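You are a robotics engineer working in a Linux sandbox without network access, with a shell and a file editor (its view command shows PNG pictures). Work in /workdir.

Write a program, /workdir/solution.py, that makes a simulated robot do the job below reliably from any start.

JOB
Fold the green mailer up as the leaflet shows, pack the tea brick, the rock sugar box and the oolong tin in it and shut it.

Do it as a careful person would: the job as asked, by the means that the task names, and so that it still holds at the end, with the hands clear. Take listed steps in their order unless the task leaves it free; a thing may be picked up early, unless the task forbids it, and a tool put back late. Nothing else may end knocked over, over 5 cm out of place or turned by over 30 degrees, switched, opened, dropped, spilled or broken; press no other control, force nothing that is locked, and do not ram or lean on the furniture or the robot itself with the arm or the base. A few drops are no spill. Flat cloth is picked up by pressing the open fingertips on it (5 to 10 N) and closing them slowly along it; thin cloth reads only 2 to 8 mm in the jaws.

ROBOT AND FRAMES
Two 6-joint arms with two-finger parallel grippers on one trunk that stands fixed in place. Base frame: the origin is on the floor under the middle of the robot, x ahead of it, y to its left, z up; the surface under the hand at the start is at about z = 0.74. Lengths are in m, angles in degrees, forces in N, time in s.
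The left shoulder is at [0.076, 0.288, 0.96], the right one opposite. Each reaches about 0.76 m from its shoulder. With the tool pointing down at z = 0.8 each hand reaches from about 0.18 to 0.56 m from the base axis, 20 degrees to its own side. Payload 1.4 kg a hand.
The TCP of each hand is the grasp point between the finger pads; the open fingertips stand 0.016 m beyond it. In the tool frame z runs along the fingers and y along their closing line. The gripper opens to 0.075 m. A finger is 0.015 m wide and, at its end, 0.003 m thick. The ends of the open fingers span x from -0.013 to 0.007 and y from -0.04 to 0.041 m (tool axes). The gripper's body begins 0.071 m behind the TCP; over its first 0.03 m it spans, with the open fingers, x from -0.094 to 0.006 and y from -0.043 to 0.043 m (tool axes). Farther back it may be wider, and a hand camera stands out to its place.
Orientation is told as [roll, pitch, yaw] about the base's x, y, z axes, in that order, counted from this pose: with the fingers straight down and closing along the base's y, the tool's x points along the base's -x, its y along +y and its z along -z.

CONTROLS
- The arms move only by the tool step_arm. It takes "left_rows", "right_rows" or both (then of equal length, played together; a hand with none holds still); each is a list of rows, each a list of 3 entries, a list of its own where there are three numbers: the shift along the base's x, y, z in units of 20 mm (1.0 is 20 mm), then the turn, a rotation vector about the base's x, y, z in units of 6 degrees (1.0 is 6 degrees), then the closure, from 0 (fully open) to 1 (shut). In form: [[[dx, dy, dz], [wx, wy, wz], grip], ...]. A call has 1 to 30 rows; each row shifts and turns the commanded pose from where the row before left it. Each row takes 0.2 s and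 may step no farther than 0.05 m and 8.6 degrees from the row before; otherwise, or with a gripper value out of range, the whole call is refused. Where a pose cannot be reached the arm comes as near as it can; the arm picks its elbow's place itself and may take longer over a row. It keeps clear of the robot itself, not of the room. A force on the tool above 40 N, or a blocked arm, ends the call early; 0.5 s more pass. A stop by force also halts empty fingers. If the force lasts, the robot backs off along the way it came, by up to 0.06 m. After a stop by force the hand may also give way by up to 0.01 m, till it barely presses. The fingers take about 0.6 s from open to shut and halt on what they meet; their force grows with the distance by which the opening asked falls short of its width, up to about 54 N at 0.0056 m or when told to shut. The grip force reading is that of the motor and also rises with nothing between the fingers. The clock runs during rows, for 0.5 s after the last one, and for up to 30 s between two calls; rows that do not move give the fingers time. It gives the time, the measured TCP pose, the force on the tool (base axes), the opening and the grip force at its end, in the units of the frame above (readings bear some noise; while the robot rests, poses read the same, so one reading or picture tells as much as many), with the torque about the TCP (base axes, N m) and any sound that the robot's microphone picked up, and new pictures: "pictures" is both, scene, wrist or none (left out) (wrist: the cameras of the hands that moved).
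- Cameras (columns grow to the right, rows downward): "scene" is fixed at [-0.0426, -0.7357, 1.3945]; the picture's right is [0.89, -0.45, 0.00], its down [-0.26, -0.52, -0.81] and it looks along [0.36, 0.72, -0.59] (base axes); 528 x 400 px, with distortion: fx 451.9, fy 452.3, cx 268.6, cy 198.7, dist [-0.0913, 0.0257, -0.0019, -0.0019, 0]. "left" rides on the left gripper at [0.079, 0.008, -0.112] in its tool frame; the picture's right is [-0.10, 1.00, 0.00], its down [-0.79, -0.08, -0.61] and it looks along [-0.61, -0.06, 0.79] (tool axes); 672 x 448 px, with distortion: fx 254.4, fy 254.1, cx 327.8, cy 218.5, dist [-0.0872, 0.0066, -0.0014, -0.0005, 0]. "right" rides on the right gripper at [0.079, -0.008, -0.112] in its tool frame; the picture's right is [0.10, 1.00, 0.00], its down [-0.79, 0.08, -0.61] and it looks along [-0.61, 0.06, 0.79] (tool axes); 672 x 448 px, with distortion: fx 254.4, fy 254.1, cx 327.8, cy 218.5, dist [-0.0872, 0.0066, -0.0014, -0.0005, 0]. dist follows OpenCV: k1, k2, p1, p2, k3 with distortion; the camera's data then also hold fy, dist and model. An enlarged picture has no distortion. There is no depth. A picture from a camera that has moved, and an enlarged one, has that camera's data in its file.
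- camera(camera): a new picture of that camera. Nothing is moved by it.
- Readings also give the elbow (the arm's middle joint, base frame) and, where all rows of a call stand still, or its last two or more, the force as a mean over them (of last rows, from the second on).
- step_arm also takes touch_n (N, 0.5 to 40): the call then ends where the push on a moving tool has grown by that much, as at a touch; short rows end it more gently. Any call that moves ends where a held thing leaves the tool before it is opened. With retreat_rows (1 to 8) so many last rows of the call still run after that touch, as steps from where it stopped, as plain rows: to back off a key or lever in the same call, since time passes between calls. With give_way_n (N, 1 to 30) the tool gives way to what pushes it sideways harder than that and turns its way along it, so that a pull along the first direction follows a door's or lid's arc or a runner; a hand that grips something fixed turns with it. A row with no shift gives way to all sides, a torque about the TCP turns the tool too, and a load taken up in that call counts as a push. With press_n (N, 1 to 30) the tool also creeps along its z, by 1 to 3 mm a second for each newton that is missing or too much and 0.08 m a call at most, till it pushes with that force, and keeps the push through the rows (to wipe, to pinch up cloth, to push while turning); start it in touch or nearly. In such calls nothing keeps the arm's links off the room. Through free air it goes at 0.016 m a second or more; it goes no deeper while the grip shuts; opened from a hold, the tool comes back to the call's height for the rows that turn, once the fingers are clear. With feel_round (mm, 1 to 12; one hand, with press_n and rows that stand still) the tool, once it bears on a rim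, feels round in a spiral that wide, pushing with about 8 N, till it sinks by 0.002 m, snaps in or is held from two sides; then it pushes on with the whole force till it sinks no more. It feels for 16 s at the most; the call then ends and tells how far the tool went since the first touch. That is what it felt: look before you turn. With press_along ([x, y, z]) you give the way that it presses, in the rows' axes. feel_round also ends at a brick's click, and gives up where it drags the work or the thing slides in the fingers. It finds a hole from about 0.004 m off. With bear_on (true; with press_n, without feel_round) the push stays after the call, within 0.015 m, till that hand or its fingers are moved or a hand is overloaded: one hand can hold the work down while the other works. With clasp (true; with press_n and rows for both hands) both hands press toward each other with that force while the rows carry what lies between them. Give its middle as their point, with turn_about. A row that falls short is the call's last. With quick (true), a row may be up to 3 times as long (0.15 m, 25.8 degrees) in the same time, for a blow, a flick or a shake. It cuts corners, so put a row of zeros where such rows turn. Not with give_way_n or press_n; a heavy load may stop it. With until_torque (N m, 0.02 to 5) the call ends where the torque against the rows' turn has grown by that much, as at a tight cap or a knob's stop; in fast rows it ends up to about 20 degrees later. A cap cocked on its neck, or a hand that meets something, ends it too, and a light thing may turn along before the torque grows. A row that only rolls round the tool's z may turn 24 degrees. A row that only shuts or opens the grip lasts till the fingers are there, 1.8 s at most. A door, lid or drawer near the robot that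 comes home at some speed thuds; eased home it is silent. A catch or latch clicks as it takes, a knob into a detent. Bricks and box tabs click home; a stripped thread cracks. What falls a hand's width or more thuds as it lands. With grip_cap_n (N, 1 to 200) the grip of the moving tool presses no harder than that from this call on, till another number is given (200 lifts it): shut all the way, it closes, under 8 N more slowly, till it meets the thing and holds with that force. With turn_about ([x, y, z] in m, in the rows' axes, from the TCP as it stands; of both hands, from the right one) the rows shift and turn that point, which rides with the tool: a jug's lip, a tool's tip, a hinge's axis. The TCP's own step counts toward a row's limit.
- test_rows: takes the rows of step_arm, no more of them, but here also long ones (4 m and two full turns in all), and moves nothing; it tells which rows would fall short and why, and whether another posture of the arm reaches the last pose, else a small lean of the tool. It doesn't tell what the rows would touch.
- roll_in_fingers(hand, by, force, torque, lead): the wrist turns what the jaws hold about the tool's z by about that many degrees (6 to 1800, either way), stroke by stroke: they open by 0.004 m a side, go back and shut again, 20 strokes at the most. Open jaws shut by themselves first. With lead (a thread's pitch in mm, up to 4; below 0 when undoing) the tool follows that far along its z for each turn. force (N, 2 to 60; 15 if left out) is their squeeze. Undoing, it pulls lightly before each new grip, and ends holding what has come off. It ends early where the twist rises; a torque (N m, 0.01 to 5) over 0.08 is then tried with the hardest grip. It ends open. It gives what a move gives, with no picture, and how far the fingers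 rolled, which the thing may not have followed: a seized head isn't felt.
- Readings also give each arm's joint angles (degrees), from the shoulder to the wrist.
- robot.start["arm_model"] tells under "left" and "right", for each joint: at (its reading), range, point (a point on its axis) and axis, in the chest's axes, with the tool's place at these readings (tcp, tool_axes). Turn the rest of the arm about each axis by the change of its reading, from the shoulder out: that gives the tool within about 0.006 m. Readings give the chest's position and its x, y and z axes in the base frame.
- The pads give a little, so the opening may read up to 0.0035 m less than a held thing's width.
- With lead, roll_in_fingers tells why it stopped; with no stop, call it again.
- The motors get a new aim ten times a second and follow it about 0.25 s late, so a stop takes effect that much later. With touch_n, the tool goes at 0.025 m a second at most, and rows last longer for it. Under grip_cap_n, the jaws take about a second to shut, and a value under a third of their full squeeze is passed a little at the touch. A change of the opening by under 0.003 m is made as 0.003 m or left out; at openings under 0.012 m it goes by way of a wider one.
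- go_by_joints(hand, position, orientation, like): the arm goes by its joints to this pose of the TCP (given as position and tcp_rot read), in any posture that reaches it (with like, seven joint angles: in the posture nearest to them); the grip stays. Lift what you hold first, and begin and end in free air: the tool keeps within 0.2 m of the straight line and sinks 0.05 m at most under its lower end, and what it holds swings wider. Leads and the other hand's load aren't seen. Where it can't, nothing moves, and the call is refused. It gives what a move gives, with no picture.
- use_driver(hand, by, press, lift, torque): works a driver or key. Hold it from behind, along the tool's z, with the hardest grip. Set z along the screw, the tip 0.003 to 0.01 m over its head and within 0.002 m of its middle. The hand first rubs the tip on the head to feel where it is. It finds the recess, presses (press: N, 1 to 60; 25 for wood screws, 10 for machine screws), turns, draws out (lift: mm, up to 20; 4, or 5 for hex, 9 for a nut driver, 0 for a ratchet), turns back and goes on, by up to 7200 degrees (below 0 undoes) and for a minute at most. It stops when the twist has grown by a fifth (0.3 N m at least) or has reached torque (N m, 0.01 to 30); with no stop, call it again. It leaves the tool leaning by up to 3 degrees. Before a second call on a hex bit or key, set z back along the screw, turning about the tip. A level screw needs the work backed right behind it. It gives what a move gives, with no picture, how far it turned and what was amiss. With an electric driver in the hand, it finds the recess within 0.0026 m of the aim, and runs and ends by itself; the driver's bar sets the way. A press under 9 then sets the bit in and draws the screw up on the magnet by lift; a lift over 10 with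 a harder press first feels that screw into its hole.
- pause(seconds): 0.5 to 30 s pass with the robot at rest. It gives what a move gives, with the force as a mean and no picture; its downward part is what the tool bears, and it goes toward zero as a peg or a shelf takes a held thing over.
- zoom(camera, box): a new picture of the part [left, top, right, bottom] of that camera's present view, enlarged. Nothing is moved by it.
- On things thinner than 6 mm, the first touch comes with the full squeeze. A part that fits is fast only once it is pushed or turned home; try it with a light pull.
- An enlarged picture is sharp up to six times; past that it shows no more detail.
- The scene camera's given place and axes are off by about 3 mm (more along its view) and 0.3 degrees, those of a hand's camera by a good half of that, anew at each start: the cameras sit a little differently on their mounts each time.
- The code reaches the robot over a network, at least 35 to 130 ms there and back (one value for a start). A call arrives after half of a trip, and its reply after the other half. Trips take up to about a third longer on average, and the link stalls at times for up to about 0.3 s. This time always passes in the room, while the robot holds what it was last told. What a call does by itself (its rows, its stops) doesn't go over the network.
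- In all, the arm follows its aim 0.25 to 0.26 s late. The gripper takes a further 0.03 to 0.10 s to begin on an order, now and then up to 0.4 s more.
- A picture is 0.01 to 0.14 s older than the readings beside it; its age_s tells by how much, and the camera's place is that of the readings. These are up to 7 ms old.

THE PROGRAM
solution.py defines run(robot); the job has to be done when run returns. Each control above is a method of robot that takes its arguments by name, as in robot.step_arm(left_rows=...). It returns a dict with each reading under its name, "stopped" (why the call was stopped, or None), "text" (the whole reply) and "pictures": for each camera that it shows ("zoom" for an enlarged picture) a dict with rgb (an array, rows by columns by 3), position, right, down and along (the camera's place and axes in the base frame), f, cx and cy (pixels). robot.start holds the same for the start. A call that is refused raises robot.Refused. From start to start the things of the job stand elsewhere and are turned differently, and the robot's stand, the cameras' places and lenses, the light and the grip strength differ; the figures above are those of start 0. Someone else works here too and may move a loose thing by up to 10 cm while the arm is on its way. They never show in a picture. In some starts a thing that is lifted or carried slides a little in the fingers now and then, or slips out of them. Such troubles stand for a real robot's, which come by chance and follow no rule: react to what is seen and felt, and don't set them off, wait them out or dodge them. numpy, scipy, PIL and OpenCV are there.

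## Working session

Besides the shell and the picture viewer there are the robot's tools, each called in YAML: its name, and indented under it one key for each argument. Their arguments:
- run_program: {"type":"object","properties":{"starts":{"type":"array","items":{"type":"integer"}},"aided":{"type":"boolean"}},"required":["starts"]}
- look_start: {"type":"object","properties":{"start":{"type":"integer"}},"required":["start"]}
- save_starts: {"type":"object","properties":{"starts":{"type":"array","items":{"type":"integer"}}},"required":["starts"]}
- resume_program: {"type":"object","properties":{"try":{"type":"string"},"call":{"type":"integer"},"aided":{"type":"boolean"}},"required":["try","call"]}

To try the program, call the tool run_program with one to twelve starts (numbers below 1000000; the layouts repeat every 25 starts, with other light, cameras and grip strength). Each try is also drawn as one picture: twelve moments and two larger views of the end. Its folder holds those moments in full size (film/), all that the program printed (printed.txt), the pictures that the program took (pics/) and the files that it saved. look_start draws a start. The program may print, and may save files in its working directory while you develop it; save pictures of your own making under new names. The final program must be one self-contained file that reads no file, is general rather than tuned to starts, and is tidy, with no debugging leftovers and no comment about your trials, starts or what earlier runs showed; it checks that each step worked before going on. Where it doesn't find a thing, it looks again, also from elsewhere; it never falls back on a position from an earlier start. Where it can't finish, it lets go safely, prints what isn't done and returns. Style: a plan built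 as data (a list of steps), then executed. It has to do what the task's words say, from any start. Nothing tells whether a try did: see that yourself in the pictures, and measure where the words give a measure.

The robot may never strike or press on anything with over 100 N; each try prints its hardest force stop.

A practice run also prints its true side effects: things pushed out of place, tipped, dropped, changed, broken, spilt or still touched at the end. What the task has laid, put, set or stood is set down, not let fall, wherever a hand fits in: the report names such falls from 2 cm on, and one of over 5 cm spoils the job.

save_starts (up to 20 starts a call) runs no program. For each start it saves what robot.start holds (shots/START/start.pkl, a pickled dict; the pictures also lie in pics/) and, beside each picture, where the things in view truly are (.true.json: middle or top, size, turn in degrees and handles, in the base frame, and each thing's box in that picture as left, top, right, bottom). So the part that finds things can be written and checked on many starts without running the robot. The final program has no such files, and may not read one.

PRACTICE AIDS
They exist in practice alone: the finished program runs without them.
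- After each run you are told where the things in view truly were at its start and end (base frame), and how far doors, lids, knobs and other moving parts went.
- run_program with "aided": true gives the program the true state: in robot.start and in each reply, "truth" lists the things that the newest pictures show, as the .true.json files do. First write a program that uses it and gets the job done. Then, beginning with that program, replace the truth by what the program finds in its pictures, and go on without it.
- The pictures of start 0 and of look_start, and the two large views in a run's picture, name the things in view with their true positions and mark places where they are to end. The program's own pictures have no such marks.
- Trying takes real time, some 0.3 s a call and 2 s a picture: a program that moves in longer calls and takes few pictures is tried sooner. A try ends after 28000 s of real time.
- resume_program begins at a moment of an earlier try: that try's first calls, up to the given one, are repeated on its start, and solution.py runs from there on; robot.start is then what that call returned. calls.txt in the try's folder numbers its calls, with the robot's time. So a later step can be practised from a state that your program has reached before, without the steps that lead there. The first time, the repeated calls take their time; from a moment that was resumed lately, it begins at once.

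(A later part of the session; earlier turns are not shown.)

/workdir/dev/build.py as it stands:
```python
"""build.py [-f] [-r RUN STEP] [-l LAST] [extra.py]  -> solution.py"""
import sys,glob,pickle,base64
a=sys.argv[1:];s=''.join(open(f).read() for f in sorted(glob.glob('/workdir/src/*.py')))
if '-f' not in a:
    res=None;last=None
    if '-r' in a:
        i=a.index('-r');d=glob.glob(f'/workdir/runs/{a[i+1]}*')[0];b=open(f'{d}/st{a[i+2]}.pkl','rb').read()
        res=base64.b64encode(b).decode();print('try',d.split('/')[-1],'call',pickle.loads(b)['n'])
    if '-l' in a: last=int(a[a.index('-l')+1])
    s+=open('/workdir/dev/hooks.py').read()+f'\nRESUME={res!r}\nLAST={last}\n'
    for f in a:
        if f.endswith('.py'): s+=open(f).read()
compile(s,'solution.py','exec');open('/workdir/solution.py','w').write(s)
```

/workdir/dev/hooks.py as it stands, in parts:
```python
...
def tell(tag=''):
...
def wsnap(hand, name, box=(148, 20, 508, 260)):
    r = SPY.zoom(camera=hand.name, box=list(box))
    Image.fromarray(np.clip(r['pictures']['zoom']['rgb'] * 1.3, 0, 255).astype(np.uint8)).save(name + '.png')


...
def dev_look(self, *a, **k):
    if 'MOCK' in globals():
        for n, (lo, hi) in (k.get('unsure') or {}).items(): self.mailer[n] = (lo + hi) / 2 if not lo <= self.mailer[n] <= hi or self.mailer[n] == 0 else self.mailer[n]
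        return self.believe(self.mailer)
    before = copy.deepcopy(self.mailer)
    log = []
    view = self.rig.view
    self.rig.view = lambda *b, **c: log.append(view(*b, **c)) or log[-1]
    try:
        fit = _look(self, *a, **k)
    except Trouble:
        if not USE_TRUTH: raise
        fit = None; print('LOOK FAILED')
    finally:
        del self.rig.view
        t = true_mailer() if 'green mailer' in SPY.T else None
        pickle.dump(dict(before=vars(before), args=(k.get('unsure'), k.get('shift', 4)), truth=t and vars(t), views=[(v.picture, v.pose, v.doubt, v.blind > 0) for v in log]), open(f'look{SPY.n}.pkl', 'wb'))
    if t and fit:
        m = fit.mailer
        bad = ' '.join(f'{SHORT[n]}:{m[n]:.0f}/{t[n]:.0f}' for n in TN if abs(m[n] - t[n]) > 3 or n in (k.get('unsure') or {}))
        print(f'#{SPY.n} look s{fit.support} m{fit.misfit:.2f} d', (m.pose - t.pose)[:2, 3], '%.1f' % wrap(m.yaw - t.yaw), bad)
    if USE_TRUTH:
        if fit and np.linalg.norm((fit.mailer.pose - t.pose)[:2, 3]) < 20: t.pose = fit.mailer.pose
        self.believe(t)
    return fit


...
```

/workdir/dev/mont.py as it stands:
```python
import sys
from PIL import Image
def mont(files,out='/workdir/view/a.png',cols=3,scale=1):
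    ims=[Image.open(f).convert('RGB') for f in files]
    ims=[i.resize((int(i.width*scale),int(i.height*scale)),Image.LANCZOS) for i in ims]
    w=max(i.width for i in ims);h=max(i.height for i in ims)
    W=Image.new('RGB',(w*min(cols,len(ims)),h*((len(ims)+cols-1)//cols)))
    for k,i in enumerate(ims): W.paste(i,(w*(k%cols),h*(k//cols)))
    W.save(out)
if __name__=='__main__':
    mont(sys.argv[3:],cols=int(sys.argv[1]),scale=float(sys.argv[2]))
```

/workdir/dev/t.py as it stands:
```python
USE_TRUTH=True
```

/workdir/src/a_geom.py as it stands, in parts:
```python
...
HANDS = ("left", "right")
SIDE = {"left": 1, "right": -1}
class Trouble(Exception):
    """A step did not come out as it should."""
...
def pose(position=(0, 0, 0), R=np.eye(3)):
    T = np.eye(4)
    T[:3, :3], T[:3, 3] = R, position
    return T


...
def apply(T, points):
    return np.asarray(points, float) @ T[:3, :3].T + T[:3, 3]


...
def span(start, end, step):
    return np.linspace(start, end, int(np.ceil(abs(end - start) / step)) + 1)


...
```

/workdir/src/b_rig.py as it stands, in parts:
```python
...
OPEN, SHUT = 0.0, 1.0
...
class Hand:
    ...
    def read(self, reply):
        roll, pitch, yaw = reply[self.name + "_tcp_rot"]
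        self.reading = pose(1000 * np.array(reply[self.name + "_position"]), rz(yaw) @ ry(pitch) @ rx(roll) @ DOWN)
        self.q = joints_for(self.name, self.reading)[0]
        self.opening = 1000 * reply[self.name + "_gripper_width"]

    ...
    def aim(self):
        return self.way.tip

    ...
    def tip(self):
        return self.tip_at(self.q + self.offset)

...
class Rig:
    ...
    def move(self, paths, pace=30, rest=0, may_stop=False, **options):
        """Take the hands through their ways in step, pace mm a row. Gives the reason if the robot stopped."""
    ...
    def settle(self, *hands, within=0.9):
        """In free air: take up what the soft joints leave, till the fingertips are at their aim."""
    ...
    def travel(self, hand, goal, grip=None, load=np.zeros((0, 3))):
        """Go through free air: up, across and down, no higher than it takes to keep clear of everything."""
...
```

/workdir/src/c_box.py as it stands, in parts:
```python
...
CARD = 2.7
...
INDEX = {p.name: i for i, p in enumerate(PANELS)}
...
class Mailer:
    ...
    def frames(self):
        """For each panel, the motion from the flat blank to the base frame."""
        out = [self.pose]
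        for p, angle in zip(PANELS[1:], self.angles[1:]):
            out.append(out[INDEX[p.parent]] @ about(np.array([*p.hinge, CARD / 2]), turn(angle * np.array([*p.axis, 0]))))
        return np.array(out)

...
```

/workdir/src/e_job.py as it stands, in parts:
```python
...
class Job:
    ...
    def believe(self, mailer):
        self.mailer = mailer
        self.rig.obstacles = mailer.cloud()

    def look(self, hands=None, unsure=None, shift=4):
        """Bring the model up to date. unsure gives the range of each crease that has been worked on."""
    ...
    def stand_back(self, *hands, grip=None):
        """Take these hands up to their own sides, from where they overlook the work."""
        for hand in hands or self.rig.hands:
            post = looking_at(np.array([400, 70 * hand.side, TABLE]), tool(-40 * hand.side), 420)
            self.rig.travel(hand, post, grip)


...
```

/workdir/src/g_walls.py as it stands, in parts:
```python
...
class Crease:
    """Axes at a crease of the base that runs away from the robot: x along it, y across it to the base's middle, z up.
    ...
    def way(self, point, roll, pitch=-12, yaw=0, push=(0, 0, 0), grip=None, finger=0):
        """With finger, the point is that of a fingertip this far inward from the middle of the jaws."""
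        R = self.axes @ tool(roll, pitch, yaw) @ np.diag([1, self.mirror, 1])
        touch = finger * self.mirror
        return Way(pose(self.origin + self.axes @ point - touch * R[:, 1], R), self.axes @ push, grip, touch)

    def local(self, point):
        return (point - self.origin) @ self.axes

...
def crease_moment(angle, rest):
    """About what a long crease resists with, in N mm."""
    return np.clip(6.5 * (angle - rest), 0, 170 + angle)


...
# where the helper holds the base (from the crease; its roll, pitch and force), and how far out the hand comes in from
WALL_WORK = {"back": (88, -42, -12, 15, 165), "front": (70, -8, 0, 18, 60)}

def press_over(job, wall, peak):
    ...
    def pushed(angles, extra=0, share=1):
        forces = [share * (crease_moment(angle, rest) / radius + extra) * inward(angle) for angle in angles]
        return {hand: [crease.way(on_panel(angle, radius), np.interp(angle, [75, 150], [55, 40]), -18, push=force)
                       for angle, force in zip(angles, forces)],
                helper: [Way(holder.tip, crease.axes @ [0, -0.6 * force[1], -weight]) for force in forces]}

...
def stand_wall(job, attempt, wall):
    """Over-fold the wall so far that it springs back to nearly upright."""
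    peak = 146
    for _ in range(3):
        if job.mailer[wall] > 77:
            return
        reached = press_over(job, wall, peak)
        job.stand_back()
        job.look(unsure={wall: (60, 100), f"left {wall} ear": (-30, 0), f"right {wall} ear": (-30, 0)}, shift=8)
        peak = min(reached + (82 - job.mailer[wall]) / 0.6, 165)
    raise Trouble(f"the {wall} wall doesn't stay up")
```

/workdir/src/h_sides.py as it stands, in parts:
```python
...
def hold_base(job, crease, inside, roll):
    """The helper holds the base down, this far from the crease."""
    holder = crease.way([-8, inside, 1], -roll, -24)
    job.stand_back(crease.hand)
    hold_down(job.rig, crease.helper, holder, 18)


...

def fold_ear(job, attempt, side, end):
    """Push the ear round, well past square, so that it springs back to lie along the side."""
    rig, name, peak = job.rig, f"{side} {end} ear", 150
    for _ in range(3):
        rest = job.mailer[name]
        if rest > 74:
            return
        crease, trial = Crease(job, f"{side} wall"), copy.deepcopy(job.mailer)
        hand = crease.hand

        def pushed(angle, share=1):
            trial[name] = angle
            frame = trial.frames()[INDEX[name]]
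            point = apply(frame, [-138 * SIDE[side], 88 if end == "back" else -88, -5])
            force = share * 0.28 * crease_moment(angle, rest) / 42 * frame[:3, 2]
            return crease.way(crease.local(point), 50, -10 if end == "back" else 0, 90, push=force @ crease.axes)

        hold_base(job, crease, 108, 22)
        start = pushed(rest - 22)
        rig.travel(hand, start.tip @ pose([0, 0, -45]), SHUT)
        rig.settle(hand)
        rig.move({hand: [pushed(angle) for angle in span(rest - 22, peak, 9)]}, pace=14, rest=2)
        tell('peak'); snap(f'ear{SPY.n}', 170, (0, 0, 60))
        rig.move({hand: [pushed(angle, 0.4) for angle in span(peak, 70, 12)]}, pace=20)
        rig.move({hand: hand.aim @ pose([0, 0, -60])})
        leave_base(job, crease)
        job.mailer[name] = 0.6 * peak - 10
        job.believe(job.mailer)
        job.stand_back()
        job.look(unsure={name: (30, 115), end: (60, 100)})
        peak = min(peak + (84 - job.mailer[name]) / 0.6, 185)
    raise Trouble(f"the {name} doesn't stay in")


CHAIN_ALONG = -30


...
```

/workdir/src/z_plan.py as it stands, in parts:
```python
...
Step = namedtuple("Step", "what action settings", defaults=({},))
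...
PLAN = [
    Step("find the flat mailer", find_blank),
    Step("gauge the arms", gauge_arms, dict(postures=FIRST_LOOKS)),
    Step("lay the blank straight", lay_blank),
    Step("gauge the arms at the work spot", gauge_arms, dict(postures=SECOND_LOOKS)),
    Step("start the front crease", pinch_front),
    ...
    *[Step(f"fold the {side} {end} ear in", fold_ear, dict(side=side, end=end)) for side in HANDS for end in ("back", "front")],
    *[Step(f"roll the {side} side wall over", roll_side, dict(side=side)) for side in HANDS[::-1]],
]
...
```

```bash
cd /workdir && python3 - <<'EOF'
s=open('src/g_walls.py').read()
s=s.replace("""    peak = 146
    for _ in range(3):
        if job.mailer[wall] > 77:""","""    peak = 157
    for _ in range(3):
        if job.mailer[wall] > 85:""")
s=s.replace("""unsure={wall: (60, 100), f"left {wall} ear": (-30, 0), f"right {wall} ear": (-30, 0)}""","""unsure={wall: (60, 100), f"left {wall} ear": (-50, 0), f"right {wall} ear": (-50, 0)}""")
s=s.replace("""(82 - job.mailer[wall]) / 0.6, 165)""","""(90 - job.mailer[wall]) / 0.6, 170)""")
s=s.replace('''"back": (88, -42, -12, 15, 165)''','''"back": (92, -46, -12, 15, 165)''')
open('src/g_walls.py','w').write(s)
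s=open('src/h_sides.py').read()
s=s.replace("""crease.way([-8, inside, 1], -roll, -24)""","""crease.way([-12, inside, 1], -roll, -24)""")
s=s.replace("hold_base(job, crease, 108, 22)","hold_base(job, crease, 108, 15)")
s=s.replace("""88 if end == "back" else -88, -5])""","""84 if end == "back" else -84, -5])""")
s=s.replace("""50, -10 if end == "back" else 0, 90, push=force @ crease.axes)""","""*EAR_TOOL[end], push=(force - [0, 0, np.linalg.norm(force) / 2]) @ crease.axes)""")
s=s.replace('''def fold_ear(''','''EAR_TOOL = {"back": (45, -28, 125), "front": (45, 0, 90)}


def fold_ear(''')
s=s.replace('''CHAIN_ALONG = -30
''','''def square_back(job, attempt):
    """Press an ear down: that draws the back wall upright, so that the side walls can roll over its ears."""
    rig = job.rig
    for side in HANDS:
        if job.mailer["back"] > 85:
            return
        crease, trial = Crease(job, f"{side} wall"), copy.deepcopy(job.mailer)

        def pressed(angle, force):
            trial["back"] = angle
            point = apply(trial.frames()[INDEX[f"{side} back ear"]], [-140 * SIDE[side], 105.5, CARD / 2])
            return crease.way(crease.local(point), 8, -22, 90, push=[0, 0, -force])

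        start = pressed(job.mailer["back"], 0)
        rig.travel(crease.hand, pose([0, 0, 20]) @ start.tip, SHUT)
        rig.settle(crease.hand)
        rig.move({crease.hand: [pressed(angle, 1.5) for angle in span(job.mailer["back"], 93, 5)] + [pressed(93, 5)]}, pace=8, rest=2)
        tell('pressed'); wsnap(crease.hand, f'sq{SPY.n}')
        rig.move({crease.hand: [pressed(90, 0), pose([0, 0, 45]) @ crease.hand.aim]})
        job.mailer["back"] = 88
        job.stand_back()
        job.look(unsure={"back": (60, 95), f"{side} back ear": (65, 110)}, shift=8)
    if job.mailer["back"] < 80:
        raise Trouble("the back wall leans out")


CHAIN_ALONG = -30
''')
open('src/h_sides.py','w').write(s)
s=open('/workdir/src/z_plan.py').read()
s=s.replace("""    *[Step(f"roll the""","""    Step("square the back wall", square_back),
    *[Step(f"roll the""")
open('/workdir/src/z_plan.py','w').write(s)
EOF
python3 dev/build.py -r 031 6 -l 15 dev/t.py && python3 dev/mock.py 1 | grep -v '^#[0-9]* [a-z]' | cut -c1-150
```

```text
try 031_start1 call 138
stand the back wall up: the back wall doesn't stay up
stand the back wall up: the back wall doesn't stay up
stand the back wall up: the back wall doesn't stay up
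#257 [6] stand the back wall up (2s) @410.0,-13.0,-7.3 fr=22 ba=80 LBE=-25 RBE=-25 | T@419.0,-8.0,-7.0 t0 fr=22 ba=42 ~
FAILED at 6 stand the back wall up
rows 1971 pics 1
```

```bash
cd /workdir && python3 - <<'EOF'
s=open('dev/hooks.py').read()
s=s.replace("""        return self.believe(self.mailer)
    before""","""        for n in ('front', 'back'):
            if self.mailer[n] > 70: self.mailer[n] = 88
        return self.believe(self.mailer)
    before""")
open('dev/hooks.py','w').write(s)
EOF
python3 dev/build.py -r 031 6 -l 15 dev/t.py && python3 dev/mock.py 1 | grep -v '^#[0-9]* [a-z]' | cut -c1-150
```

```text
try 031_start1 call 138
#155 [6] stand the back wall up (0s) @410.0,-13.0,-7.3 fr=22 ba=88 LBE=-25 RBE=-25 | T@419.0,-8.0,-7.0 t0 fr=22 ba=42 ~
#172 [7] stand the front wall up (0s) @410.0,-13.0,-7.3 fr=88 ba=88 LFE=-25 LBE=-25 RFE=-25 RBE=-25 | T@419.0,-8.0,-7.0 t0 fr=22 ba=42 ~
#196 [8] turn the front to the robot (0s) @398.0,0.0,-90.0 fr=88 ba=88 LFE=-25 LBE=-25 RFE=-25 RBE=-25 | T@419.0,-8.0,-7.0 t0 fr=22 ba=42 ~
#212 [9] fold the left back ear in (0s) @398.0,0.0,-90.0 fr=88 ba=88 LFE=-25 LBE=80 RFE=-25 RBE=-25 | T@419.0,-8.0,-7.0 t0 fr=22 ba=42 ~
#226 [10] fold the left front ear in (0s) @398.0,0.0,-90.0 fr=88 ba=88 LFE=80 LBE=80 RFE=-25 RBE=-25 | T@419.0,-8.0,-7.0 t0 fr=22 ba=42 ~
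#241 [11] fold the right back ear in (0s) @398.0,0.0,-90.0 fr=88 ba=88 LFE=80 LBE=80 RFE=-25 RBE=80 | T@419.0,-8.0,-7.0 t0 fr=22 ba=42 ~
#255 [12] fold the right front ear in (0s) @398.0,0.0,-90.0 fr=88 ba=88 LFE=80 LBE=80 RFE=80 RBE=80 | T@419.0,-8.0,-7.0 t0 fr=22 ba=42 ~
#255 [13] square the back wall (0s) @398.0,0.0,-90.0 fr=88 ba=88 LFE=80 LBE=80 RFE=80 RBE=80 | T@419.0,-8.0,-7.0 t0 fr=22 ba=42 ~
#291 [14] roll the right side wall over (1s) @398.0,0.0,-90.0 fr=88 ba=88 LFE=80 LBE=80 RFE=80 RBE=80 RW=90 RT=90 RI=90 | T@419.0,-8.0,-7.0 t0 fr=22 b
rows 1558 pics 1
```

resume_program:
  try: "031_start1"
  call: 138
  aided: true

```text
start 1: the program ran to its end; ended at 989 s after 274 calls; force stops 0; side effects: none; picture: runs/035_start1/film.png
truly, at the start (base frame, m): green mailer middle [0.44, -0.079, 0.741], turned 1.0 degrees; tea brick middle [0.369, -0.382, 0.749], turned -7.0 degrees; green mailer inside top [0.44, -0.075, 0.743], turned 1.0 degrees; rock sugar box middle [0.478, -0.285, 0.75], turned -161.0 degrees; oolong tin middle [0.355, 0.316, 0.75], turned 75.0 degrees; green mailer left front ear middle [0.32, -0.167, 0.741], turned to -0.0 degrees (shut 90.0, open 0.0); green mailer left back ear middle [0.318, 0.006, 0.741], turned to 0.0 degrees (shut 90.0, open 0.0); green mailer left lid wing middle [0.33, 0.096, 0.741], turned to 0.0 degrees (shut 90.0, open 0.0); green mailer front wall middle [0.441, -0.167, 0.741], turned to 0.0 degrees (shut 90.0, open 0.0); green mailer left outer wall middle [0.313, -0.08, 0.741], turned to -0.0 degrees (shut 90.0, open 0.0); green mailer left wall top middle [0.28, -0.081, 0.741], turned to 0.0 degrees (shut 90.0, open 0.0); green mailer left inner wall middle [0.249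, -0.081, 0.741], turned to 0.0 degrees (shut 90.0, open 0.0); green mailer back wall middle [0.439, 0.009, 0.741], turned to -0.0 degrees (shut 90.0, open 0.0); green mailer lid middle [0.438, 0.096, 0.741], turned to -0.0 degrees (shut 90.0, open 0.0); green mailer tuck flap middle [0.437, 0.178, 0.741], turned to -0.0 degrees (shut 90.0, open 0.0); green mailer right front ear middle [0.562, -0.164, 0.741], turned to -0.0 degrees (shut 90.0, open 0.0)
truly, at the end (base frame, m): green mailer middle [0.421, -0.001, 0.741], turned -98.0 degrees; tea brick middle [0.369, -0.382, 0.749], turned -7.0 degrees; green mailer inside top [0.425, -0.001, 0.743], turned -98.0 degrees; rock sugar box middle [0.478, -0.285, 0.75], turned -161.0 degrees; oolong tin middle [0.355, 0.316, 0.75], turned 75.0 degrees; green mailer right lid wing middle [0.508, -0.123, 0.849], turned to 0.0 degrees (shut 90.0, open 0.0); green mailer right inner wall middle [0.393, -0.19, 0.742], turned to -0.0 degrees (shut 90.0, open 0.0); green mailer left front ear middle [0.362, 0.124, 0.769], turned to -40.8 degrees (shut 90.0, open 0.0); green mailer right wall top middle [0.398, -0.159, 0.742], turned to -0.0 degrees (shut 90.0, open 0.0); green mailer left inner wall middle [0.449, 0.189, 0.742], turned to -0.0 degrees (shut 90.0, open 0.0); green mailer right front ear middle [0.329, -0.103, 0.769], turned to -40.8 degrees (shut 90.0, open 0.0); green mailer right back ear middle [0.478, -0.131, 0.765], turned to -13.3 degrees (shut 90.0, open 0.0); green mailer right outer wall middle [0.403, -0.127, 0.742], turned to 0.4 degrees (shut 90.0, open 0.0); green mailer left wall top middle [0.444, 0.157, 0.742], turned to -0.0 degrees (shut 90.0, open 0.0); green mailer left lid wing middle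 [0.54, 0.091, 0.849], turned to 0.1 degrees (shut 90.0, open 0.0); green mailer left outer wall middle [0.439, 0.125, 0.742], turned to 0.1 degrees (shut 90.0, open 0.0)
truly, parts that move: green mailer left front ear turns from 90 (shut) to 0 (open) degrees: -0 at the start, -77 to 0.1 on the way, -40.8 at the end; green mailer left back ear turns from 90 (shut) to 0 (open) degrees: 0 at the start, -55.8 to 0 on the way, -13.3 at the end; green mailer left lid wing turns from 90 (shut) to 0 (open) degrees: 0 at the start, 0 to 0.1 on the way, 0.1 at the end; green mailer front wall turns from 90 (shut) to 0 (open) degrees: 0 at the start, 0 to 160.7 on the way, 89.3 at the end; green mailer left outer wall turns from 90 (shut) to 0 (open) degrees: -0 at the start, -0 to 1 on the way, 0.1 at the end; green mailer left wall top turns from 90 (shut) to 0 (open) degrees: 0 at the start, 0 to 0 on the way, -0 at the end; green mailer left inner wall turns from 90 (shut) to 0 (open) degrees: 0 at the start, 0 to 0 on the way, -0 at the end; green mailer back wall turns from 90 (shut) to 0 (open) degrees: -0 at the start, -0 to 154.3 on the way, 68.8 at the end
and the front wall up (2s) @408.2,-6.6,-12.5 fr=92 ba=85 li=-2 fl=1 LFE=-41 LBE=-27 RFE=-41 RBE=-27 | T@417.0,2.0,-12.0 t0 fr=92 ba=85 li=-2 fl=1 LFE=-41 LBE=-27 RFE=-41 RBE=-27 ~RBE,RW,RT,RI
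#229 look s819 m0.12 d [-9.7 -8. ] -0.2 fr:90/90
#242 look s856 m0.10 d [-9.4 -6.8] -0.9 fr:87/89
#242 [8] turn the front to the robot (1s) @394.6,-1.8,-89.9 fr=89 ba=84 li=-2 fl=1 LFE=-41 LBE=-27 RFE=-41 RBE=-27 | T@404.0,5.0,-89.0 t0 fr=89 ba=84 li=-2 fl=1 LFE=-41 LBE=-27 RFE=-41 RBE=-27 ~fr,ba,li,fl,LBE
#249 peak T@405.0,5.0,-90.0 t0 fr=89 ba=82 li=-2 fl=1 LFE=-41 LBE=-27 RFE=-41 RBE=-27 ~fl,RBE,RT,RI,RG
#259 look s817 m0.13 d [-9.8 -7. ] -0.2 ba:81/82 LBE:117/-27 LW:-4/0 RW:-4/0 RT:3/-0 RI:3/-0
#267 peak T@405.0,5.0,-90.0 t0 fr=89 ba=78 li=-2 fl=1 LFE=-41 LBE=-27 RFE=-41 RBE=-27 ~fl,RBE,RT,RI,RG
#277 look s792 m0.14 d [-9.3 -7.2] -0.4 ba:77/78 LBE:98/-27 RW:-3/0
#287 peak T@406.0,4.0,-90.0 t0 fr=89 ba=78 li=-3 fl=1 LFE=-41 LBE=-27 RFE=-41 RBE=-27 ~fl,RBE,RT,RI,RG
#297 look s797 m0.15 d [-9.9 -7. ] -0.9 ba:77/78 LBE:119/-27
fold the left back ear in: the left back ear doesn't stay in
#306 peak T@407.0,5.0,-91.0 t0 fr=89 ba=83 li=-3 fl=1 LFE=-41 LBE=-27 RFE=-41 RBE=-26 ~fl,RBE,RT,RI,RG
#316 look s802 m0.15 d [-9.3 -6.6] -0.3 ba:81/83 LBE:117/-27 LW:-3/0 RW:-3/0
#326 peak T@409.0,5.0,-91.0 t0 fr=89 ba=78 li=-3 fl=1 LFE=-41 LBE=-27 RFE=-41 RBE=-26 ~fl,LI,RT,RI,RG
#336 look s825 m0.14 d [-9.6 -7.1] -0.8 ba:77/78 LBE:148/-27 LW:-4/0 RW:-4/0
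#346 peak T@410.0,5.0,-92.0 t0 fr=89 ba=78 li=-3 fl=1 LFE=-41 LBE=-26 RFE=-41 RBE=-26 ~fl,RBE,RT,RI,RG
#356 look s807 m0.14 d [-9.5 -7.1] -0.4 ba:77/78 LBE:103/-26
fold the left back ear in: the left back ear doesn't stay in
#365 peak T@411.0,5.0,-92.0 t0 fr=89 ba=82 li=-3 fl=1 LFE=-41 LBE=-27 RFE=-41 RBE=-26 ~fl,RBE,RT,RI,RG
#375 look s810 m0.14 d [-9.  -7.3] -0.9 ba:82/82 LBE:116/-27 LW:-3/0 RW:-3/0
#382 peak T@412.0,5.0,-93.0 t0 fr=89 ba=78 li=-3 fl=1 LFE=-41 LBE=-26 RFE=-41 RBE=-26 ~fl,LI,RT,RI,RG
#392 look s812 m0.12 d [-9.5 -6.7] -0.3 ba:77/78 LBE:102/-26
#402 peak T@421.0,-1.0,-98.0 t0 fr=89 ba=68 li=-3 fl=1 LFE=-41 LBE=-13 RFE=-41 RBE=-26 ~fl,RBE,RT,RI,RG
#412 look s727 m0.14 d [-8.9 -8. ] -0.9 ba:68/69 LBE:94/-13 LW:-4/0
fold the left back ear in: the left back ear doesn't stay in
#412 [9] fold the left back ear in (10s) @412.1,-9.0,-98.9 fr=89 ba=69 li=-3 fl=1 LFE=-41 LBE=-13 RFE=-41 RBE=-13 | T@421.0,-1.0,-98.0 t0 fr=89 ba=69 li=-3 fl=1 LFE=-41 LBE=-13 RFE=-41 RBE=-13 ~fr,ba,li,fl,LBE
FAILED at 9 fold the left back ear in
```

```bash
cd /workdir && head -c 2200 runs/035_start1/printed.txt | cut -c1-170; python3 dev/mont.py 2 1 runs/035_start1/ear249.png runs/035_start1/ear267.png
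```

```text
#145 at 146 extra 0.0 T@420.0,-8.0,-7.0 t0 fr=22 ba=144 li=-4 LBE=-21 ~LI,RBE,RW,RT,RI
#146 at 149 extra 2.7 T@420.0,-8.0,-7.0 t0 fr=22 ba=146 li=-7 LBE=-27 ~LI,RBE,RW,RT,RI
#147 at 150 extra 4.7 T@420.0,-8.0,-7.0 t0 fr=22 ba=147 li=-8 LBE=-29 ~LI,RBE,RW,RT,RI
#158 look s541 m0.06 d [-8.  -8.4] -0.6 ba:82/84 LBE:-15/-14 RBE:-17/-14
#164 at 147 extra 0.0 T@419.0,-8.0,-7.0 t0 fr=22 ba=148 li=-7 LBE=-31 RBE=-14 ~LI,RBE,RW,RT,RI
#165 at 149 extra 3.0 T@419.0,-8.0,-7.0 t0 fr=22 ba=149 li=-9 LBE=-35 RBE=-14 ~LI,RBE,RW,RT,RI
#166 at 152 extra 6.0 T@419.0,-8.0,-7.0 t0 fr=22 ba=151 li=-12 LBE=-44 RBE=-14 ~LI,RBE,RW,RT,RI
#176 look s546 m0.08 d [-7.9 -8.4] -0.6 ba:87/90 LBE:-27/-27 RBE:-29/-27
#176 [6] stand the back wall up (2s) @411.1,-16.4,-7.6 fr=22 ba=90 li=-3 LBE=-27 RBE=-27 | T@419.0,-8.0,-7.0 t0 fr=22 ba=90 li=-3 LBE=-27 RBE=-27 ~LT,LI,RW,RT,RI
#183 at 188 extra 0.0 T@417.0,1.0,-12.0 t4 fr=69 ba=88 li=2 LBE=-27 LW=1 RBE=-27 RW=1 ~fl,LI,RT,RI,RG
#193 look s466 m0.29 d [-9.2 -8.7] -0.7 fr:81/35 LFE:-13/0 RFE:-20/-0
#200 at 156 extra 0.0 T@417.0,2.0,-12.0 t0 fr=152 ba=85 li=-2 fl=1 LFE=-43 LBE=-27 RFE=-43 RBE=-27 ~fl,LI,RT,RI,RG
#201 at 164 extra 3.0 T@417.0,2.0,-12.0 t0 fr=160 ba=85 li=-2 fl=1 LFE=-75 LBE=-27 RFE=-75 RBE=-27 ~fl,RBE,RT,RI,RG
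#202 at 165 extra 4.5 T@417.0,2.0,-12.0 t0 fr=160 ba=85 li=-2 fl=1 LFE=-76 LBE=-27 RFE=-76 RBE=-27 ~fl,RBE,RT,RI,RG
#213 look s650 m0.09 d [-8.8 -8.6] -0.5 fr:94/92 LFE:-43/-41 RFE:-43/-41
#213 [7] stand the front wall up (2s) @408.2,-6.6,-12.5 fr=92 ba=85 li=-2 fl=1 LFE=-41 LBE=-27 RFE=-41 RBE=-27 | T@417.0,2.0,-12.0 t0 fr=92 ba=85 li=-2 fl=1 LFE=-41 LBE=-
#229 look s819 m0.12 d [-9.7 -8. ] -0.2 fr:90/90
#242 look s856 m0.10 d [-9.4 -6.8] -0.9 fr:87/89
#242 [8] turn the front to the robot (1s) @394.6,-1.8,-89.9 fr=89 ba=84 li=-2 fl=1 LFE=-41 LBE=-27 RFE=-41 RBE=-27 | T@404.0,5.0,-89.0 t0 fr=89 ba=84 li=-2 fl=1 LFE=-41 L
#249 peak T@405.0,5.0,-90.0 t0 fr=89 ba=82 li=-2 fl=1 LFE=-41 LBE=-27 RFE=-41 RBE=-27 ~fl,RBE,RT,RI,RG
#259 look s817 m0.13 d [-9.8 -7. ] -0.2 ba:81/82 LBE:117/-27 LW:-4/0 RW:-4/0 RT:3/-0 RI:3/-0
#267 peak T@405.0,5.0,-90.0 t0 fr=89 ba=78 li=
```

View /workdir/view/a.png

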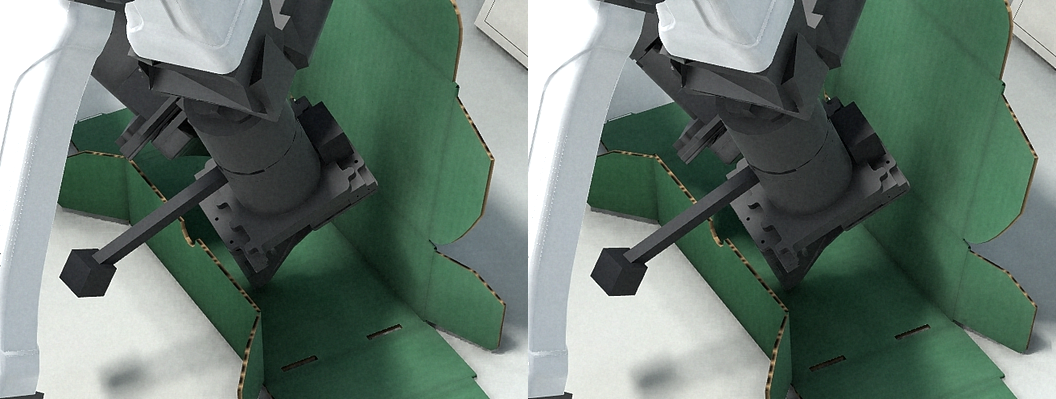

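```bash
cd /workdir && cat > dev/x2.py <<'EOF'
USE_TRUTH=True
def ear_test(job, attempt, side='left', end='back'):
    rig, name = job.rig, f"{side} {end} ear"
    rest = job.mailer[name]
    crease, trial = Crease(job, f"{side} wall"), copy.deepcopy(job.mailer)
    hand = crease.hand
    def pushed(angle, share=1):
        trial[name] = angle
        frame = trial.frames()[INDEX[name]]
        point = apply(frame, [-138 * SIDE[side], 84 if end == "back" else -84, -5])
        force = share * 0.28 * crease_moment(angle, rest) / 42 * frame[:3, 2]
        return crease.way(crease.local(point), *EAR_TOOL[end], push=(force - [0, 0, np.linalg.norm(force) / 2]) @ crease.axes)
    hold_base(job, crease, 108, 15)
    start = pushed(rest - 22)
    rig.travel(hand, start.tip @ pose([0, 0, -45]), SHUT)
    rig.settle(hand)
    wsnap(hand,'e0')
    for k,a in enumerate((rest-22,rest-5,rest+15,rest+40,60)):
        rig.move({hand: pushed(a)}, pace=14, rest=1)
        tell('%d %s %s'%(a,hand.tip[:3,3]-hand.aim[:3,3],hand.q)); wsnap(hand,f'e{k+1}')
PLAN[9]=Step('x',ear_test)
EOF
python3 dev/build.py -r 035 9 -l 10 dev/x2.py && python3 dev/mock.py 1 | cut -c1-150
```

```text
try 035_start1 call 242
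#253 -48 [ 2.4 -1.2  1.1] [ 16.5  36.9 130.5 -33.9  61.7 -88.1] T@404.0,5.0,-89.0 t0 fr=89 ba=84 li=-2 fl=1 LFE=-41 LBE=-27 RFE=-41 RBE=-27 ~
#255 -31 [ 1.3 -0.4  4. ] [ 15.2  34.8 133.7 -34.8  60.6 -89.3] T@404.0,5.0,-89.0 t0 fr=89 ba=84 li=-2 fl=1 LFE=-41 LBE=-27 RFE=-41 RBE=-27 ~
#257 -11 [-4.2  0.4 -1.4] [ 14.6  33.1 137.5 -35.3  60.1 -89.6] T@404.0,5.0,-89.0 t0 fr=89 ba=84 li=-2 fl=1 LFE=-41 LBE=-27 RFE=-41 RBE=-27 ~
#259 13 [-9.6 -1.6 -4.9] [ 15.4  31.  142.3 -37.1  60.1 -88.8] T@404.0,5.0,-89.0 t0 fr=89 ba=84 li=-2 fl=1 LFE=-41 LBE=-27 RFE=-41 RBE=-27 ~
#261 60 [-7.8 -5.8 -1.2] [ 20.5  28.1 148.  -42.6  62.8 -85.1] T@404.0,5.0,-89.0 t0 fr=89 ba=84 li=-2 fl=1 LFE=-41 LBE=-27 RFE=-41 RBE=-27 ~
#262 [9] x (1s) @394.6,-1.8,-89.9 fr=89 ba=84 li=-2 fl=1 LFE=-41 LBE=-27 RFE=-41 RBE=-27 | T@404.0,5.0,-89.0 t0 fr=89 ba=84 li=-2 fl=1 LFE=-41 LBE=-27
rows 92 pics 0
```

resume_program:
  try: "035_start1"
  call: 242
  aided: true

```text
start 1: the program ran to its end; ended at 604 s after 18 calls; force stops 0; side effects: gift is still touched; picture: runs/036_start1/film.png
truly, at the start (base frame, m): green mailer middle [0.44, -0.079, 0.741], turned 1.0 degrees; tea brick middle [0.369, -0.382, 0.749], turned -7.0 degrees; green mailer inside top [0.44, -0.075, 0.743], turned 1.0 degrees; rock sugar box middle [0.478, -0.285, 0.75], turned -161.0 degrees; oolong tin middle [0.355, 0.316, 0.75], turned 75.0 degrees; green mailer left front ear middle [0.32, -0.167, 0.741], turned to -0.0 degrees (shut 90.0, open 0.0); green mailer left back ear middle [0.318, 0.006, 0.741], turned to 0.0 degrees (shut 90.0, open 0.0); green mailer left lid wing middle [0.33, 0.096, 0.741], turned to 0.0 degrees (shut 90.0, open 0.0); green mailer front wall middle [0.441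, -0.167, 0.741], turned to 0.0 degrees (shut 90.0, open 0.0); green mailer left outer wall middle [0.313, -0.08, 0.741], turned to -0.0 degrees (shut 90.0, open 0.0); green mailer left wall top middle [0.28, -0.081, 0.741], turned to 0.0 degrees (shut 90.0, open 0.0); green mailer left inner wall middle [0.249, -0.081, 0.741], turned to 0.0 degrees (shut 90.0, open 0.0); green mailer back wall middle [0.439, 0.009, 0.741], turned to -0.0 degrees (shut 90.0, open 0.0); green mailer lid middle [0.438, 0.096, 0.741], turned to -0.0 degrees (shut 90.0, open 0.0); green mailer tuck flap middle [0.437, 0.178, 0.741], turned to -0.0 degrees (shut 90.0, open 0.0); green mailer right front ear middle [0.562, -0.164, 0.741], turned to -0.0 degrees (shut 90.0, open 0.0)
truly, at the end (base frame, m): green mailer middle [0.404, 0.004, 0.741], turned -90.0 degrees; tea brick middle [0.369, -0.382, 0.749], turned -7.0 degrees; green mailer inside top [0.408, 0.004, 0.743], turned -90.0 degrees; rock sugar box middle [0.478, -0.285, 0.75], turned -161.0 degrees; oolong tin middle [0.355, 0.316, 0.75], turned 75.0 degrees; green mailer left outer wall middle [0.404, 0.132, 0.742], turned to 0.2 degrees (shut 90.0, open 0.0); green mailer front wall middle [0.345, 0.004, 0.77], turned to 89.3 degrees (shut 90.0, open 0.0); green mailer left wall top middle [0.404, 0.164, 0.742], turned to -0.0 degrees (shut 90.0, open 0.0); green mailer left back ear middle [0.478, 0.123, 0.767], turned to -26.9 degrees (shut 90.0, open 0.0); green mailer left inner wall middle [0.403, 0.196, 0.742], turned to -0.0 degrees (shut 90.0, open 0.0); green mailer back wall middle [0.467, 0.005, 0.77], turned to 82.7 degrees (shut 90.0, open 0.0); green mailer left front ear middle [0.327, 0.119, 0.769],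 turned to -40.8 degrees (shut 90.0, open 0.0); green mailer left lid wing middle [0.48, 0.113, 0.857], turned to 0.1 degrees (shut 90.0, open 0.0); green mailer right front ear middle [0.329, -0.111, 0.769], turned to -40.9 degrees (shut 90.0, open 0.0); green mailer right outer wall middle [0.405, -0.123, 0.742], turned to 0.1 degrees (shut 90.0, open 0.0); green mailer lid middle [0.48, 0.005, 0.856], turned to -2.3 degrees (shut 90.0, open 0.0)
truly, parts that move: green mailer left front ear turns from 90 (shut) to 0 (open) degrees: -0 at the start, -77 to 0.1 on the way, -40.8 at the end; green mailer left back ear turns from 90 (shut) to 0 (open) degrees: 0 at the start, -55.8 to 0 on the way, -26.9 at the end; green mailer left lid wing turns from 90 (shut) to 0 (open) degrees: 0 at the start, 0 to 0.1 on the way, 0.1 at the end; green mailer front wall turns from 90 (shut) to 0 (open) degrees: 0 at the start, 0 to 160.7 on the way, 89.3 at the end; green mailer left outer wall turns from 90 (shut) to 0 (open) degrees: -0 at the start, -0 to 1 on the way, 0.2 at the end; green mailer left wall top turns from 90 (shut) to 0 (open) degrees: 0 at the start, 0 to 0 on the way, -0 at the end; green mailer left inner wall turns from 90 (shut) to 0 (open) degrees: 0 at the start, 0 to 0 on the way, -0 at the end; green mailer back wall turns from 90 (shut) to 0 (open) degrees: -0 at the start, -0 to 154.3 on the way, 82.7 at the end
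#251 -48 [-4.9  3.9 -6.9] [ 16.3  36.9 130.9 -32.   62.2 -88.1] T@404.0,4.0,-90.0 t0 fr=89 ba=83 li=-2 fl=1 LFE=-41 LBE=-50 RFE=-41 RBE=-27 ~fl,LFE,RT,RI,RG
#253 -31 [-1.1 -1.1 -1. ] [ 15.4  35.3 133.2 -33.6  60.7 -89.1] T@404.0,4.0,-90.0 t0 fr=89 ba=83 li=-2 fl=1 LFE=-41 LBE=-41 RFE=-41 RBE=-27 ~fl,LFE,RT,RI,RG
#255 -11 [-4.4 -2.5 -1.3] [ 15.2  33.1 137.2 -34.8  60.6 -89.3] T@404.0,4.0,-90.0 t0 fr=89 ba=83 li=-2 fl=1 LFE=-41 LBE=-27 RFE=-41 RBE=-27 ~fl,LFE,RT,RI,RG
#257 13 [-9.5 -2.6 -5.3] [ 15.5  31.  141.9 -36.5  60.1 -88.8] T@404.0,4.0,-90.0 t0 fr=89 ba=83 li=-2 fl=1 LFE=-41 LBE=-27 RFE=-41 RBE=-27 ~fl,RBE,RT,RI,RG
#259 60 [-7.4 -8.8 -0.6] [ 21.   28.  147.4 -41.7  63.  -84.9] T@404.0,4.0,-90.0 t0 fr=89 ba=83 li=-2 fl=1 LFE=-41 LBE=-27 RFE=-41 RBE=-27 ~fl,RBE,RT,RI,RG
#260 [9] x (1s) @394.6,-1.8,-89.9 fr=89 ba=84 li=-2 fl=1 LFE=-41 LBE=-27 RFE=-41 RBE=-27 | T@404.0,4.0,-90.0 t0 fr=89 ba=83 li=-2 fl=1 LFE=-41 LBE=-27 RFE=-41 RBE=-27 ~fl,RBE,RT,RI,RG
```

```bash
cd /workdir && python3 - <<'EOF'
s=open('src/h_sides.py').read()
s=s.replace("""        def pushed(angle, share=1):
            trial[name] = angle""","""        def pushed(angle, share=1, radius=42):
            trial[name] = angle""")
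s=s.replace("[-138 * SIDE[side], 84 if","[-(96 + radius) * SIDE[side], 84 if")
s=s.replace("""        start = pushed(rest - 22)
        rig.travel(hand, start.tip @ pose([0, 0, -45]), SHUT)
        rig.settle(hand)
        rig.move({hand: [pushed(angle) for angle in span(rest - 22, peak, 9)]}, pace=14, rest=2)
""","""        rig.travel(hand, pushed(rest - 12, radius=85).tip, SHUT)
        rig.settle(hand)
        rig.move({hand: [pushed(rest - 16, radius=62)] + [pushed(angle) for angle in span(rest - 18, peak, 9)]}, pace=14, rest=2)
""")
s=s.replace("unsure={name: (30, 115), end: (60, 100)}","unsure={name: (rest - 10, 105), end: (60, 100)}")
open('src/h_sides.py','w').write(s)
s=open('src/g_walls.py').read()
s=s.replace('''"front": (70, -8, 0, 18, 60)''','''"front": (64, 0, 0, 18, 60)''')
s=s.replace("""np.interp(angle, [75, 150], [55, 40]), -18, push=force)""","""np.interp(angle, [75, 150], [55, 40]),
                                  np.interp(angle, [75, 150], [-18, -28]), push=force)""")
s=s.replace("peak = 157","peak = 155")
open('src/g_walls.py','w').write(s)
EOF
python3 dev/build.py -r 035 9 -l 15 dev/t.py && python3 dev/mock.py 1 | grep -v '^#[0-9]* [a-z]' | cut -c1-150
```

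```text
try 035_start1 call 242
#259 [9] fold the left back ear in (0s) @394.6,-1.8,-89.9 fr=88 ba=88 li=-2 fl=1 LFE=-41 LBE=80 RFE=-41 RBE=-27 | T@404.0,5.0,-89.0 t0 fr=89 ba=84 li=
#273 [10] fold the left front ear in (0s) @394.6,-1.8,-89.9 fr=88 ba=88 li=-2 fl=1 LFE=80 LBE=80 RFE=-41 RBE=-27 | T@404.0,5.0,-89.0 t0 fr=89 ba=84 li
#288 [11] fold the right back ear in (0s) @394.6,-1.8,-89.9 fr=88 ba=88 li=-2 fl=1 LFE=80 LBE=80 RFE=-41 RBE=80 | T@404.0,5.0,-89.0 t0 fr=89 ba=84 li=
#302 [12] fold the right front ear in (0s) @394.6,-1.8,-89.9 fr=88 ba=88 li=-2 fl=1 LFE=80 LBE=80 RFE=80 RBE=80 | T@404.0,5.0,-89.0 t0 fr=89 ba=84 li=
#302 [13] square the back wall (0s) @394.6,-1.8,-89.9 fr=88 ba=88 li=-2 fl=1 LFE=80 LBE=80 RFE=80 RBE=80 | T@404.0,5.0,-89.0 t0 fr=89 ba=84 li=-2 fl=1
#336 [14] roll the right side wall over (1s) @394.6,-1.8,-89.9 fr=88 ba=88 li=-2 fl=1 LFE=80 LBE=80 RFE=80 RBE=80 RW=90 RT=90 RI=90 | T@404.0,5.0,-89.
rows 878 pics 1
```

resume_program:
  try: "035_start1"
  call: 242
  aided: true

```text
start 1: the program ran to its end; ended at 881 s after 140 calls; force stops 0; side effects: none; picture: runs/037_start1/film.png
truly, at the start (base frame, m): green mailer middle [0.44, -0.079, 0.741], turned 1.0 degrees; tea brick middle [0.369, -0.382, 0.749], turned -7.0 degrees; green mailer inside top [0.44, -0.075, 0.743], turned 1.0 degrees; rock sugar box middle [0.478, -0.285, 0.75], turned -161.0 degrees; oolong tin middle [0.355, 0.316, 0.75], turned 75.0 degrees; green mailer left front ear middle [0.32, -0.167, 0.741], turned to -0.0 degrees (shut 90.0, open 0.0); green mailer left back ear middle [0.318, 0.006, 0.741], turned to 0.0 degrees (shut 90.0, open 0.0); green mailer left lid wing middle [0.33, 0.096, 0.741], turned to 0.0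 degrees (shut 90.0, open 0.0); green mailer front wall middle [0.441, -0.167, 0.741], turned to 0.0 degrees (shut 90.0, open 0.0); green mailer left outer wall middle [0.313, -0.08, 0.741], turned to -0.0 degrees (shut 90.0, open 0.0); green mailer left wall top middle [0.28, -0.081, 0.741], turned to 0.0 degrees (shut 90.0, open 0.0); green mailer left inner wall middle [0.249, -0.081, 0.741], turned to 0.0 degrees (shut 90.0, open 0.0); green mailer back wall middle [0.439, 0.009, 0.741], turned to -0.0 degrees (shut 90.0, open 0.0); green mailer lid middle [0.438, 0.096, 0.741], turned to -0.0 degrees (shut 90.0, open 0.0); green mailer tuck flap middle [0.437, 0.178, 0.741], turned to -0.0 degrees (shut 90.0, open 0.0); green mailer right front ear middle [0.562, -0.164, 0.741], turned to -0.0 degrees (shut 90.0, open 0.0)
truly, at the end (base frame, m): green mailer middle [0.41, -0.006, 0.741], turned -96.0 degrees; tea brick middle [0.369, -0.382, 0.749], turned -7.0 degrees; green mailer inside top [0.414, -0.007, 0.743], turned -96.0 degrees; rock sugar box middle [0.478, -0.285, 0.75], turned -161.0 degrees; oolong tin middle [0.355, 0.316, 0.75], turned 75.0 degrees; green mailer right lid wing middle [0.474, -0.122, 0.857], turned to 0.0 degrees (shut 90.0, open 0.0); green mailer right wall top middle [0.395, -0.14, 0.79], turned to 39.6 degrees (shut 90.0, open 0.0); green mailer right inner wall middle [0.398, -0.114, 0.806], turned to 64.1 degrees (shut 90.0, open 0.0); green mailer right outer wall middle [0.397, -0.122, 0.764], turned to 50.9 degrees (shut 90.0, open 0.0); green mailer left lid wing middle [0.499, 0.093, 0.857], turned to -0.9 degrees (shut 90.0, open 0.0); green mailer left inner wall middle [0.432, 0.184, 0.742], turned to 0.0 degrees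 (shut 90.0, open 0.0); green mailer right front ear middle [0.366, -0.098, 0.77], turned to 85.9 degrees (shut 90.0, open 0.0); green mailer right back ear middle [0.435, -0.109, 0.772], turned to 81.1 degrees (shut 90.0, open 0.0); green mailer left wall top middle [0.428, 0.153, 0.742], turned to 0.4 degrees (shut 90.0, open 0.0); green mailer left front ear middle [0.388, 0.095, 0.77], turned to 83.2 degrees (shut 90.0, open 0.0); green mailer tuck flap middle [0.501, -0.016, 0.937], turned to 0.7 degrees (shut 90.0, open 0.0)
truly, parts that move: green mailer left front ear turns from 90 (shut) to 0 (open) degrees: -0 at the start, -40.8 to 158.1 on the way, 83.2 at the end; green mailer left back ear turns from 90 (shut) to 0 (open) degrees: 0 at the start, -26.6 to 172 on the way, 92.4 at the end; green mailer left lid wing turns from 90 (shut) to 0 (open) degrees: 0 at the start, -1 to 0.1 on the way, -0.9 at the end; green mailer front wall turns from 90 (shut) to 0 (open) degrees: 0 at the start, 0 to 89.3 on the way, 88.9 at the end; green mailer left outer wall turns from 90 (shut) to 0 (open) degrees: -0 at the start, -0 to 0.2 on the way, 0.1 at the end; green mailer left wall top turns from 90 (shut) to 0 (open) degrees: 0 at the start, 0 to 0.4 on the way, 0.4 at the end; green mailer left inner wall turns from 90 (shut) to 0 (open) degrees: 0 at the start, 0 to 0 on the way, 0 at the end; green mailer back wall turns from 90 (shut) to 0 (open) degrees: -0 at the start, -0 to 92.3 on the way, 82.8 at the end
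BE=74 ~fl,LT,LI,LG,RG
#330 look s750 m0.11 d [-9.2 -7.6] -0.1 fr:79/82 RFE:80/83
#330 [12] fold the right front ear in (1s) @401.8,-14.6,-96.1 fr=82 ba=76 li=-3 LFE=83 LBE=93 LG=-1 RFE=83 RBE=74 | T@411.0,-7.0,-96.0 t0 fr=82 ba=76 li=-3 LFE=83 LBE=93 LG=-1 RFE=83 RBE=74 ~fr,ba,li,fl,LBE
#336 pressed T@413.0,-7.0,-96.0 t0 fr=82 ba=92 li=-3 LFE=83 LBE=92 LG=-1 RFE=83 RBE=74 ~RFE,RBE,RW,RT,RI
#344 look s786 m0.11 d [-9.2 -7.2] -1.0 ba:90/91 LBE:107/92
#344 [13] square the back wall (1s) @403.8,-14.2,-97.0 fr=82 ba=91 li=-3 LFE=83 LBE=92 LG=-1 RFE=83 RBE=74 | T@413.0,-7.0,-96.0 t0 fr=82 ba=91 li=-3 LFE=83 LBE=92 LG=-1 RFE=83 RBE=74 ~fr,ba,li,LBE,LW
#353 under T@406.0,-6.0,-97.0 t21 fr=62 ba=83 li=-3 LFE=83 LBE=92 LG=-1 RFE=83 RBE=74 ~li,fl,LI,LG,RG
#355 down T@410.0,-6.0,-96.0 t0 fr=89 ba=83 li=-3 LFE=83 LBE=92 LG=-1 RFE=83 RBE=74 RW=6 RT=3 RI=3 ~li,fl,LI,LG,RG
#356 to 60 [1.  1.  1.8] T@410.0,-6.0,-96.0 t0 fr=89 ba=80 li=-3 LFE=83 LBE=92 LG=-1 RFE=85 RBE=77 RW=44 RT=9 RI=8 ~li,fl,LT,LI,LG
#357 to 125 [ 2.6  0.5 -0.7] T@410.0,-6.0,-96.0 t0 fr=89 ba=79 li=-3 LFE=83 LBE=92 LG=-1 RFE=90 RBE=90 RW=90 RT=18 RI=13 ~li,fl,LT,LI,LG
#359 open T@410.0,-6.0,-96.0 t0 fr=89 ba=79 li=-3 LFE=83 LBE=92 LG=-1 RFE=90 RBE=91 RW=90 RT=25 RI=12 ~li,fl,LT,LI,LG
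#360 to 180 [1.5 4.7 0.1] 54 T@410.0,-6.0,-96.0 t0 fr=89 ba=80 li=-3 LFE=83 LBE=92 LG=-1 RFE=89 RBE=89 RW=87 RT=73 RI=16 ~li,fl,LT,LI,LG
#362 to 225 [-0.4 -0.8 -3.8] 38 T@410.0,-6.0,-96.0 t0 fr=89 ba=81 li=-3 LFE=83 LBE=92 LG=-1 RFE=89 RBE=89 RW=88 RT=73 RI=67 ~li,fl,LT,LI,LG
#364 to 250 [-2.  -4.1 -4.5] 26 T@410.0,-6.0,-96.0 t0 fr=89 ba=82 li=-3 LFE=83 LBE=92 LG=-1 RFE=90 RBE=89 RW=89 RT=72 RI=93 ~li,fl,LT,LI,LG
#366 shut 9.0 T@410.0,-6.0,-96.0 t0 fr=89 ba=82 li=-3 LFE=83 LBE=92 LG=-1 RFE=90 RBE=90 RW=90 RT=69 RI=111 ~li,fl,LT,LI,LG
#368 down 9.0 T@410.0,-6.0,-96.0 t0 fr=89 ba=83 li=-3 LFE=83 LBE=92 LG=-1 RFE=90 RBE=90 RW=90 RT=69 RI=111 ~li,fl,LT,LI,LG
#369 hard 8.7 T@410.0,-6.0,-96.0 t0 fr=89 ba=83 li=-3 LFE=83 LBE=92 LG=-1 RFE=90 RBE=90 RW=90 RT=69 RI=111 ~li,fl,LT,LI,LG
#372 open T@410.0,-6.0,-96.0 t0 fr=89 ba=83 li=-3 LFE=83 LBE=92 LG=-1 RFE=90 RBE=89 RW=89 RT=64 RI=99 ~li,fl,LT,LI,LG
#382 look s614 m0.27 d [-11.3 -10.3] -1.1 fr:86/89 ba:83/83 RFE:80/86 RBE:74/81 RW:91/51 RT:91/40 RI:90/64
#382 [14] roll the right side wall over (2s) @398.7,-16.3,-97.1 fr=89 ba=83 li=-3 LFE=83 LBE=92 RFE=86 RBE=81 RW=51 RT=40 RI=64 | T@410.0,-6.0,-96.0 t0 fr=89 ba=83 li=-3 LFE=83 LBE=92 RFE=86 RBE=81 RW=51 RT=40 RI=64 ~fr,ba,li,LBE,LW
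```

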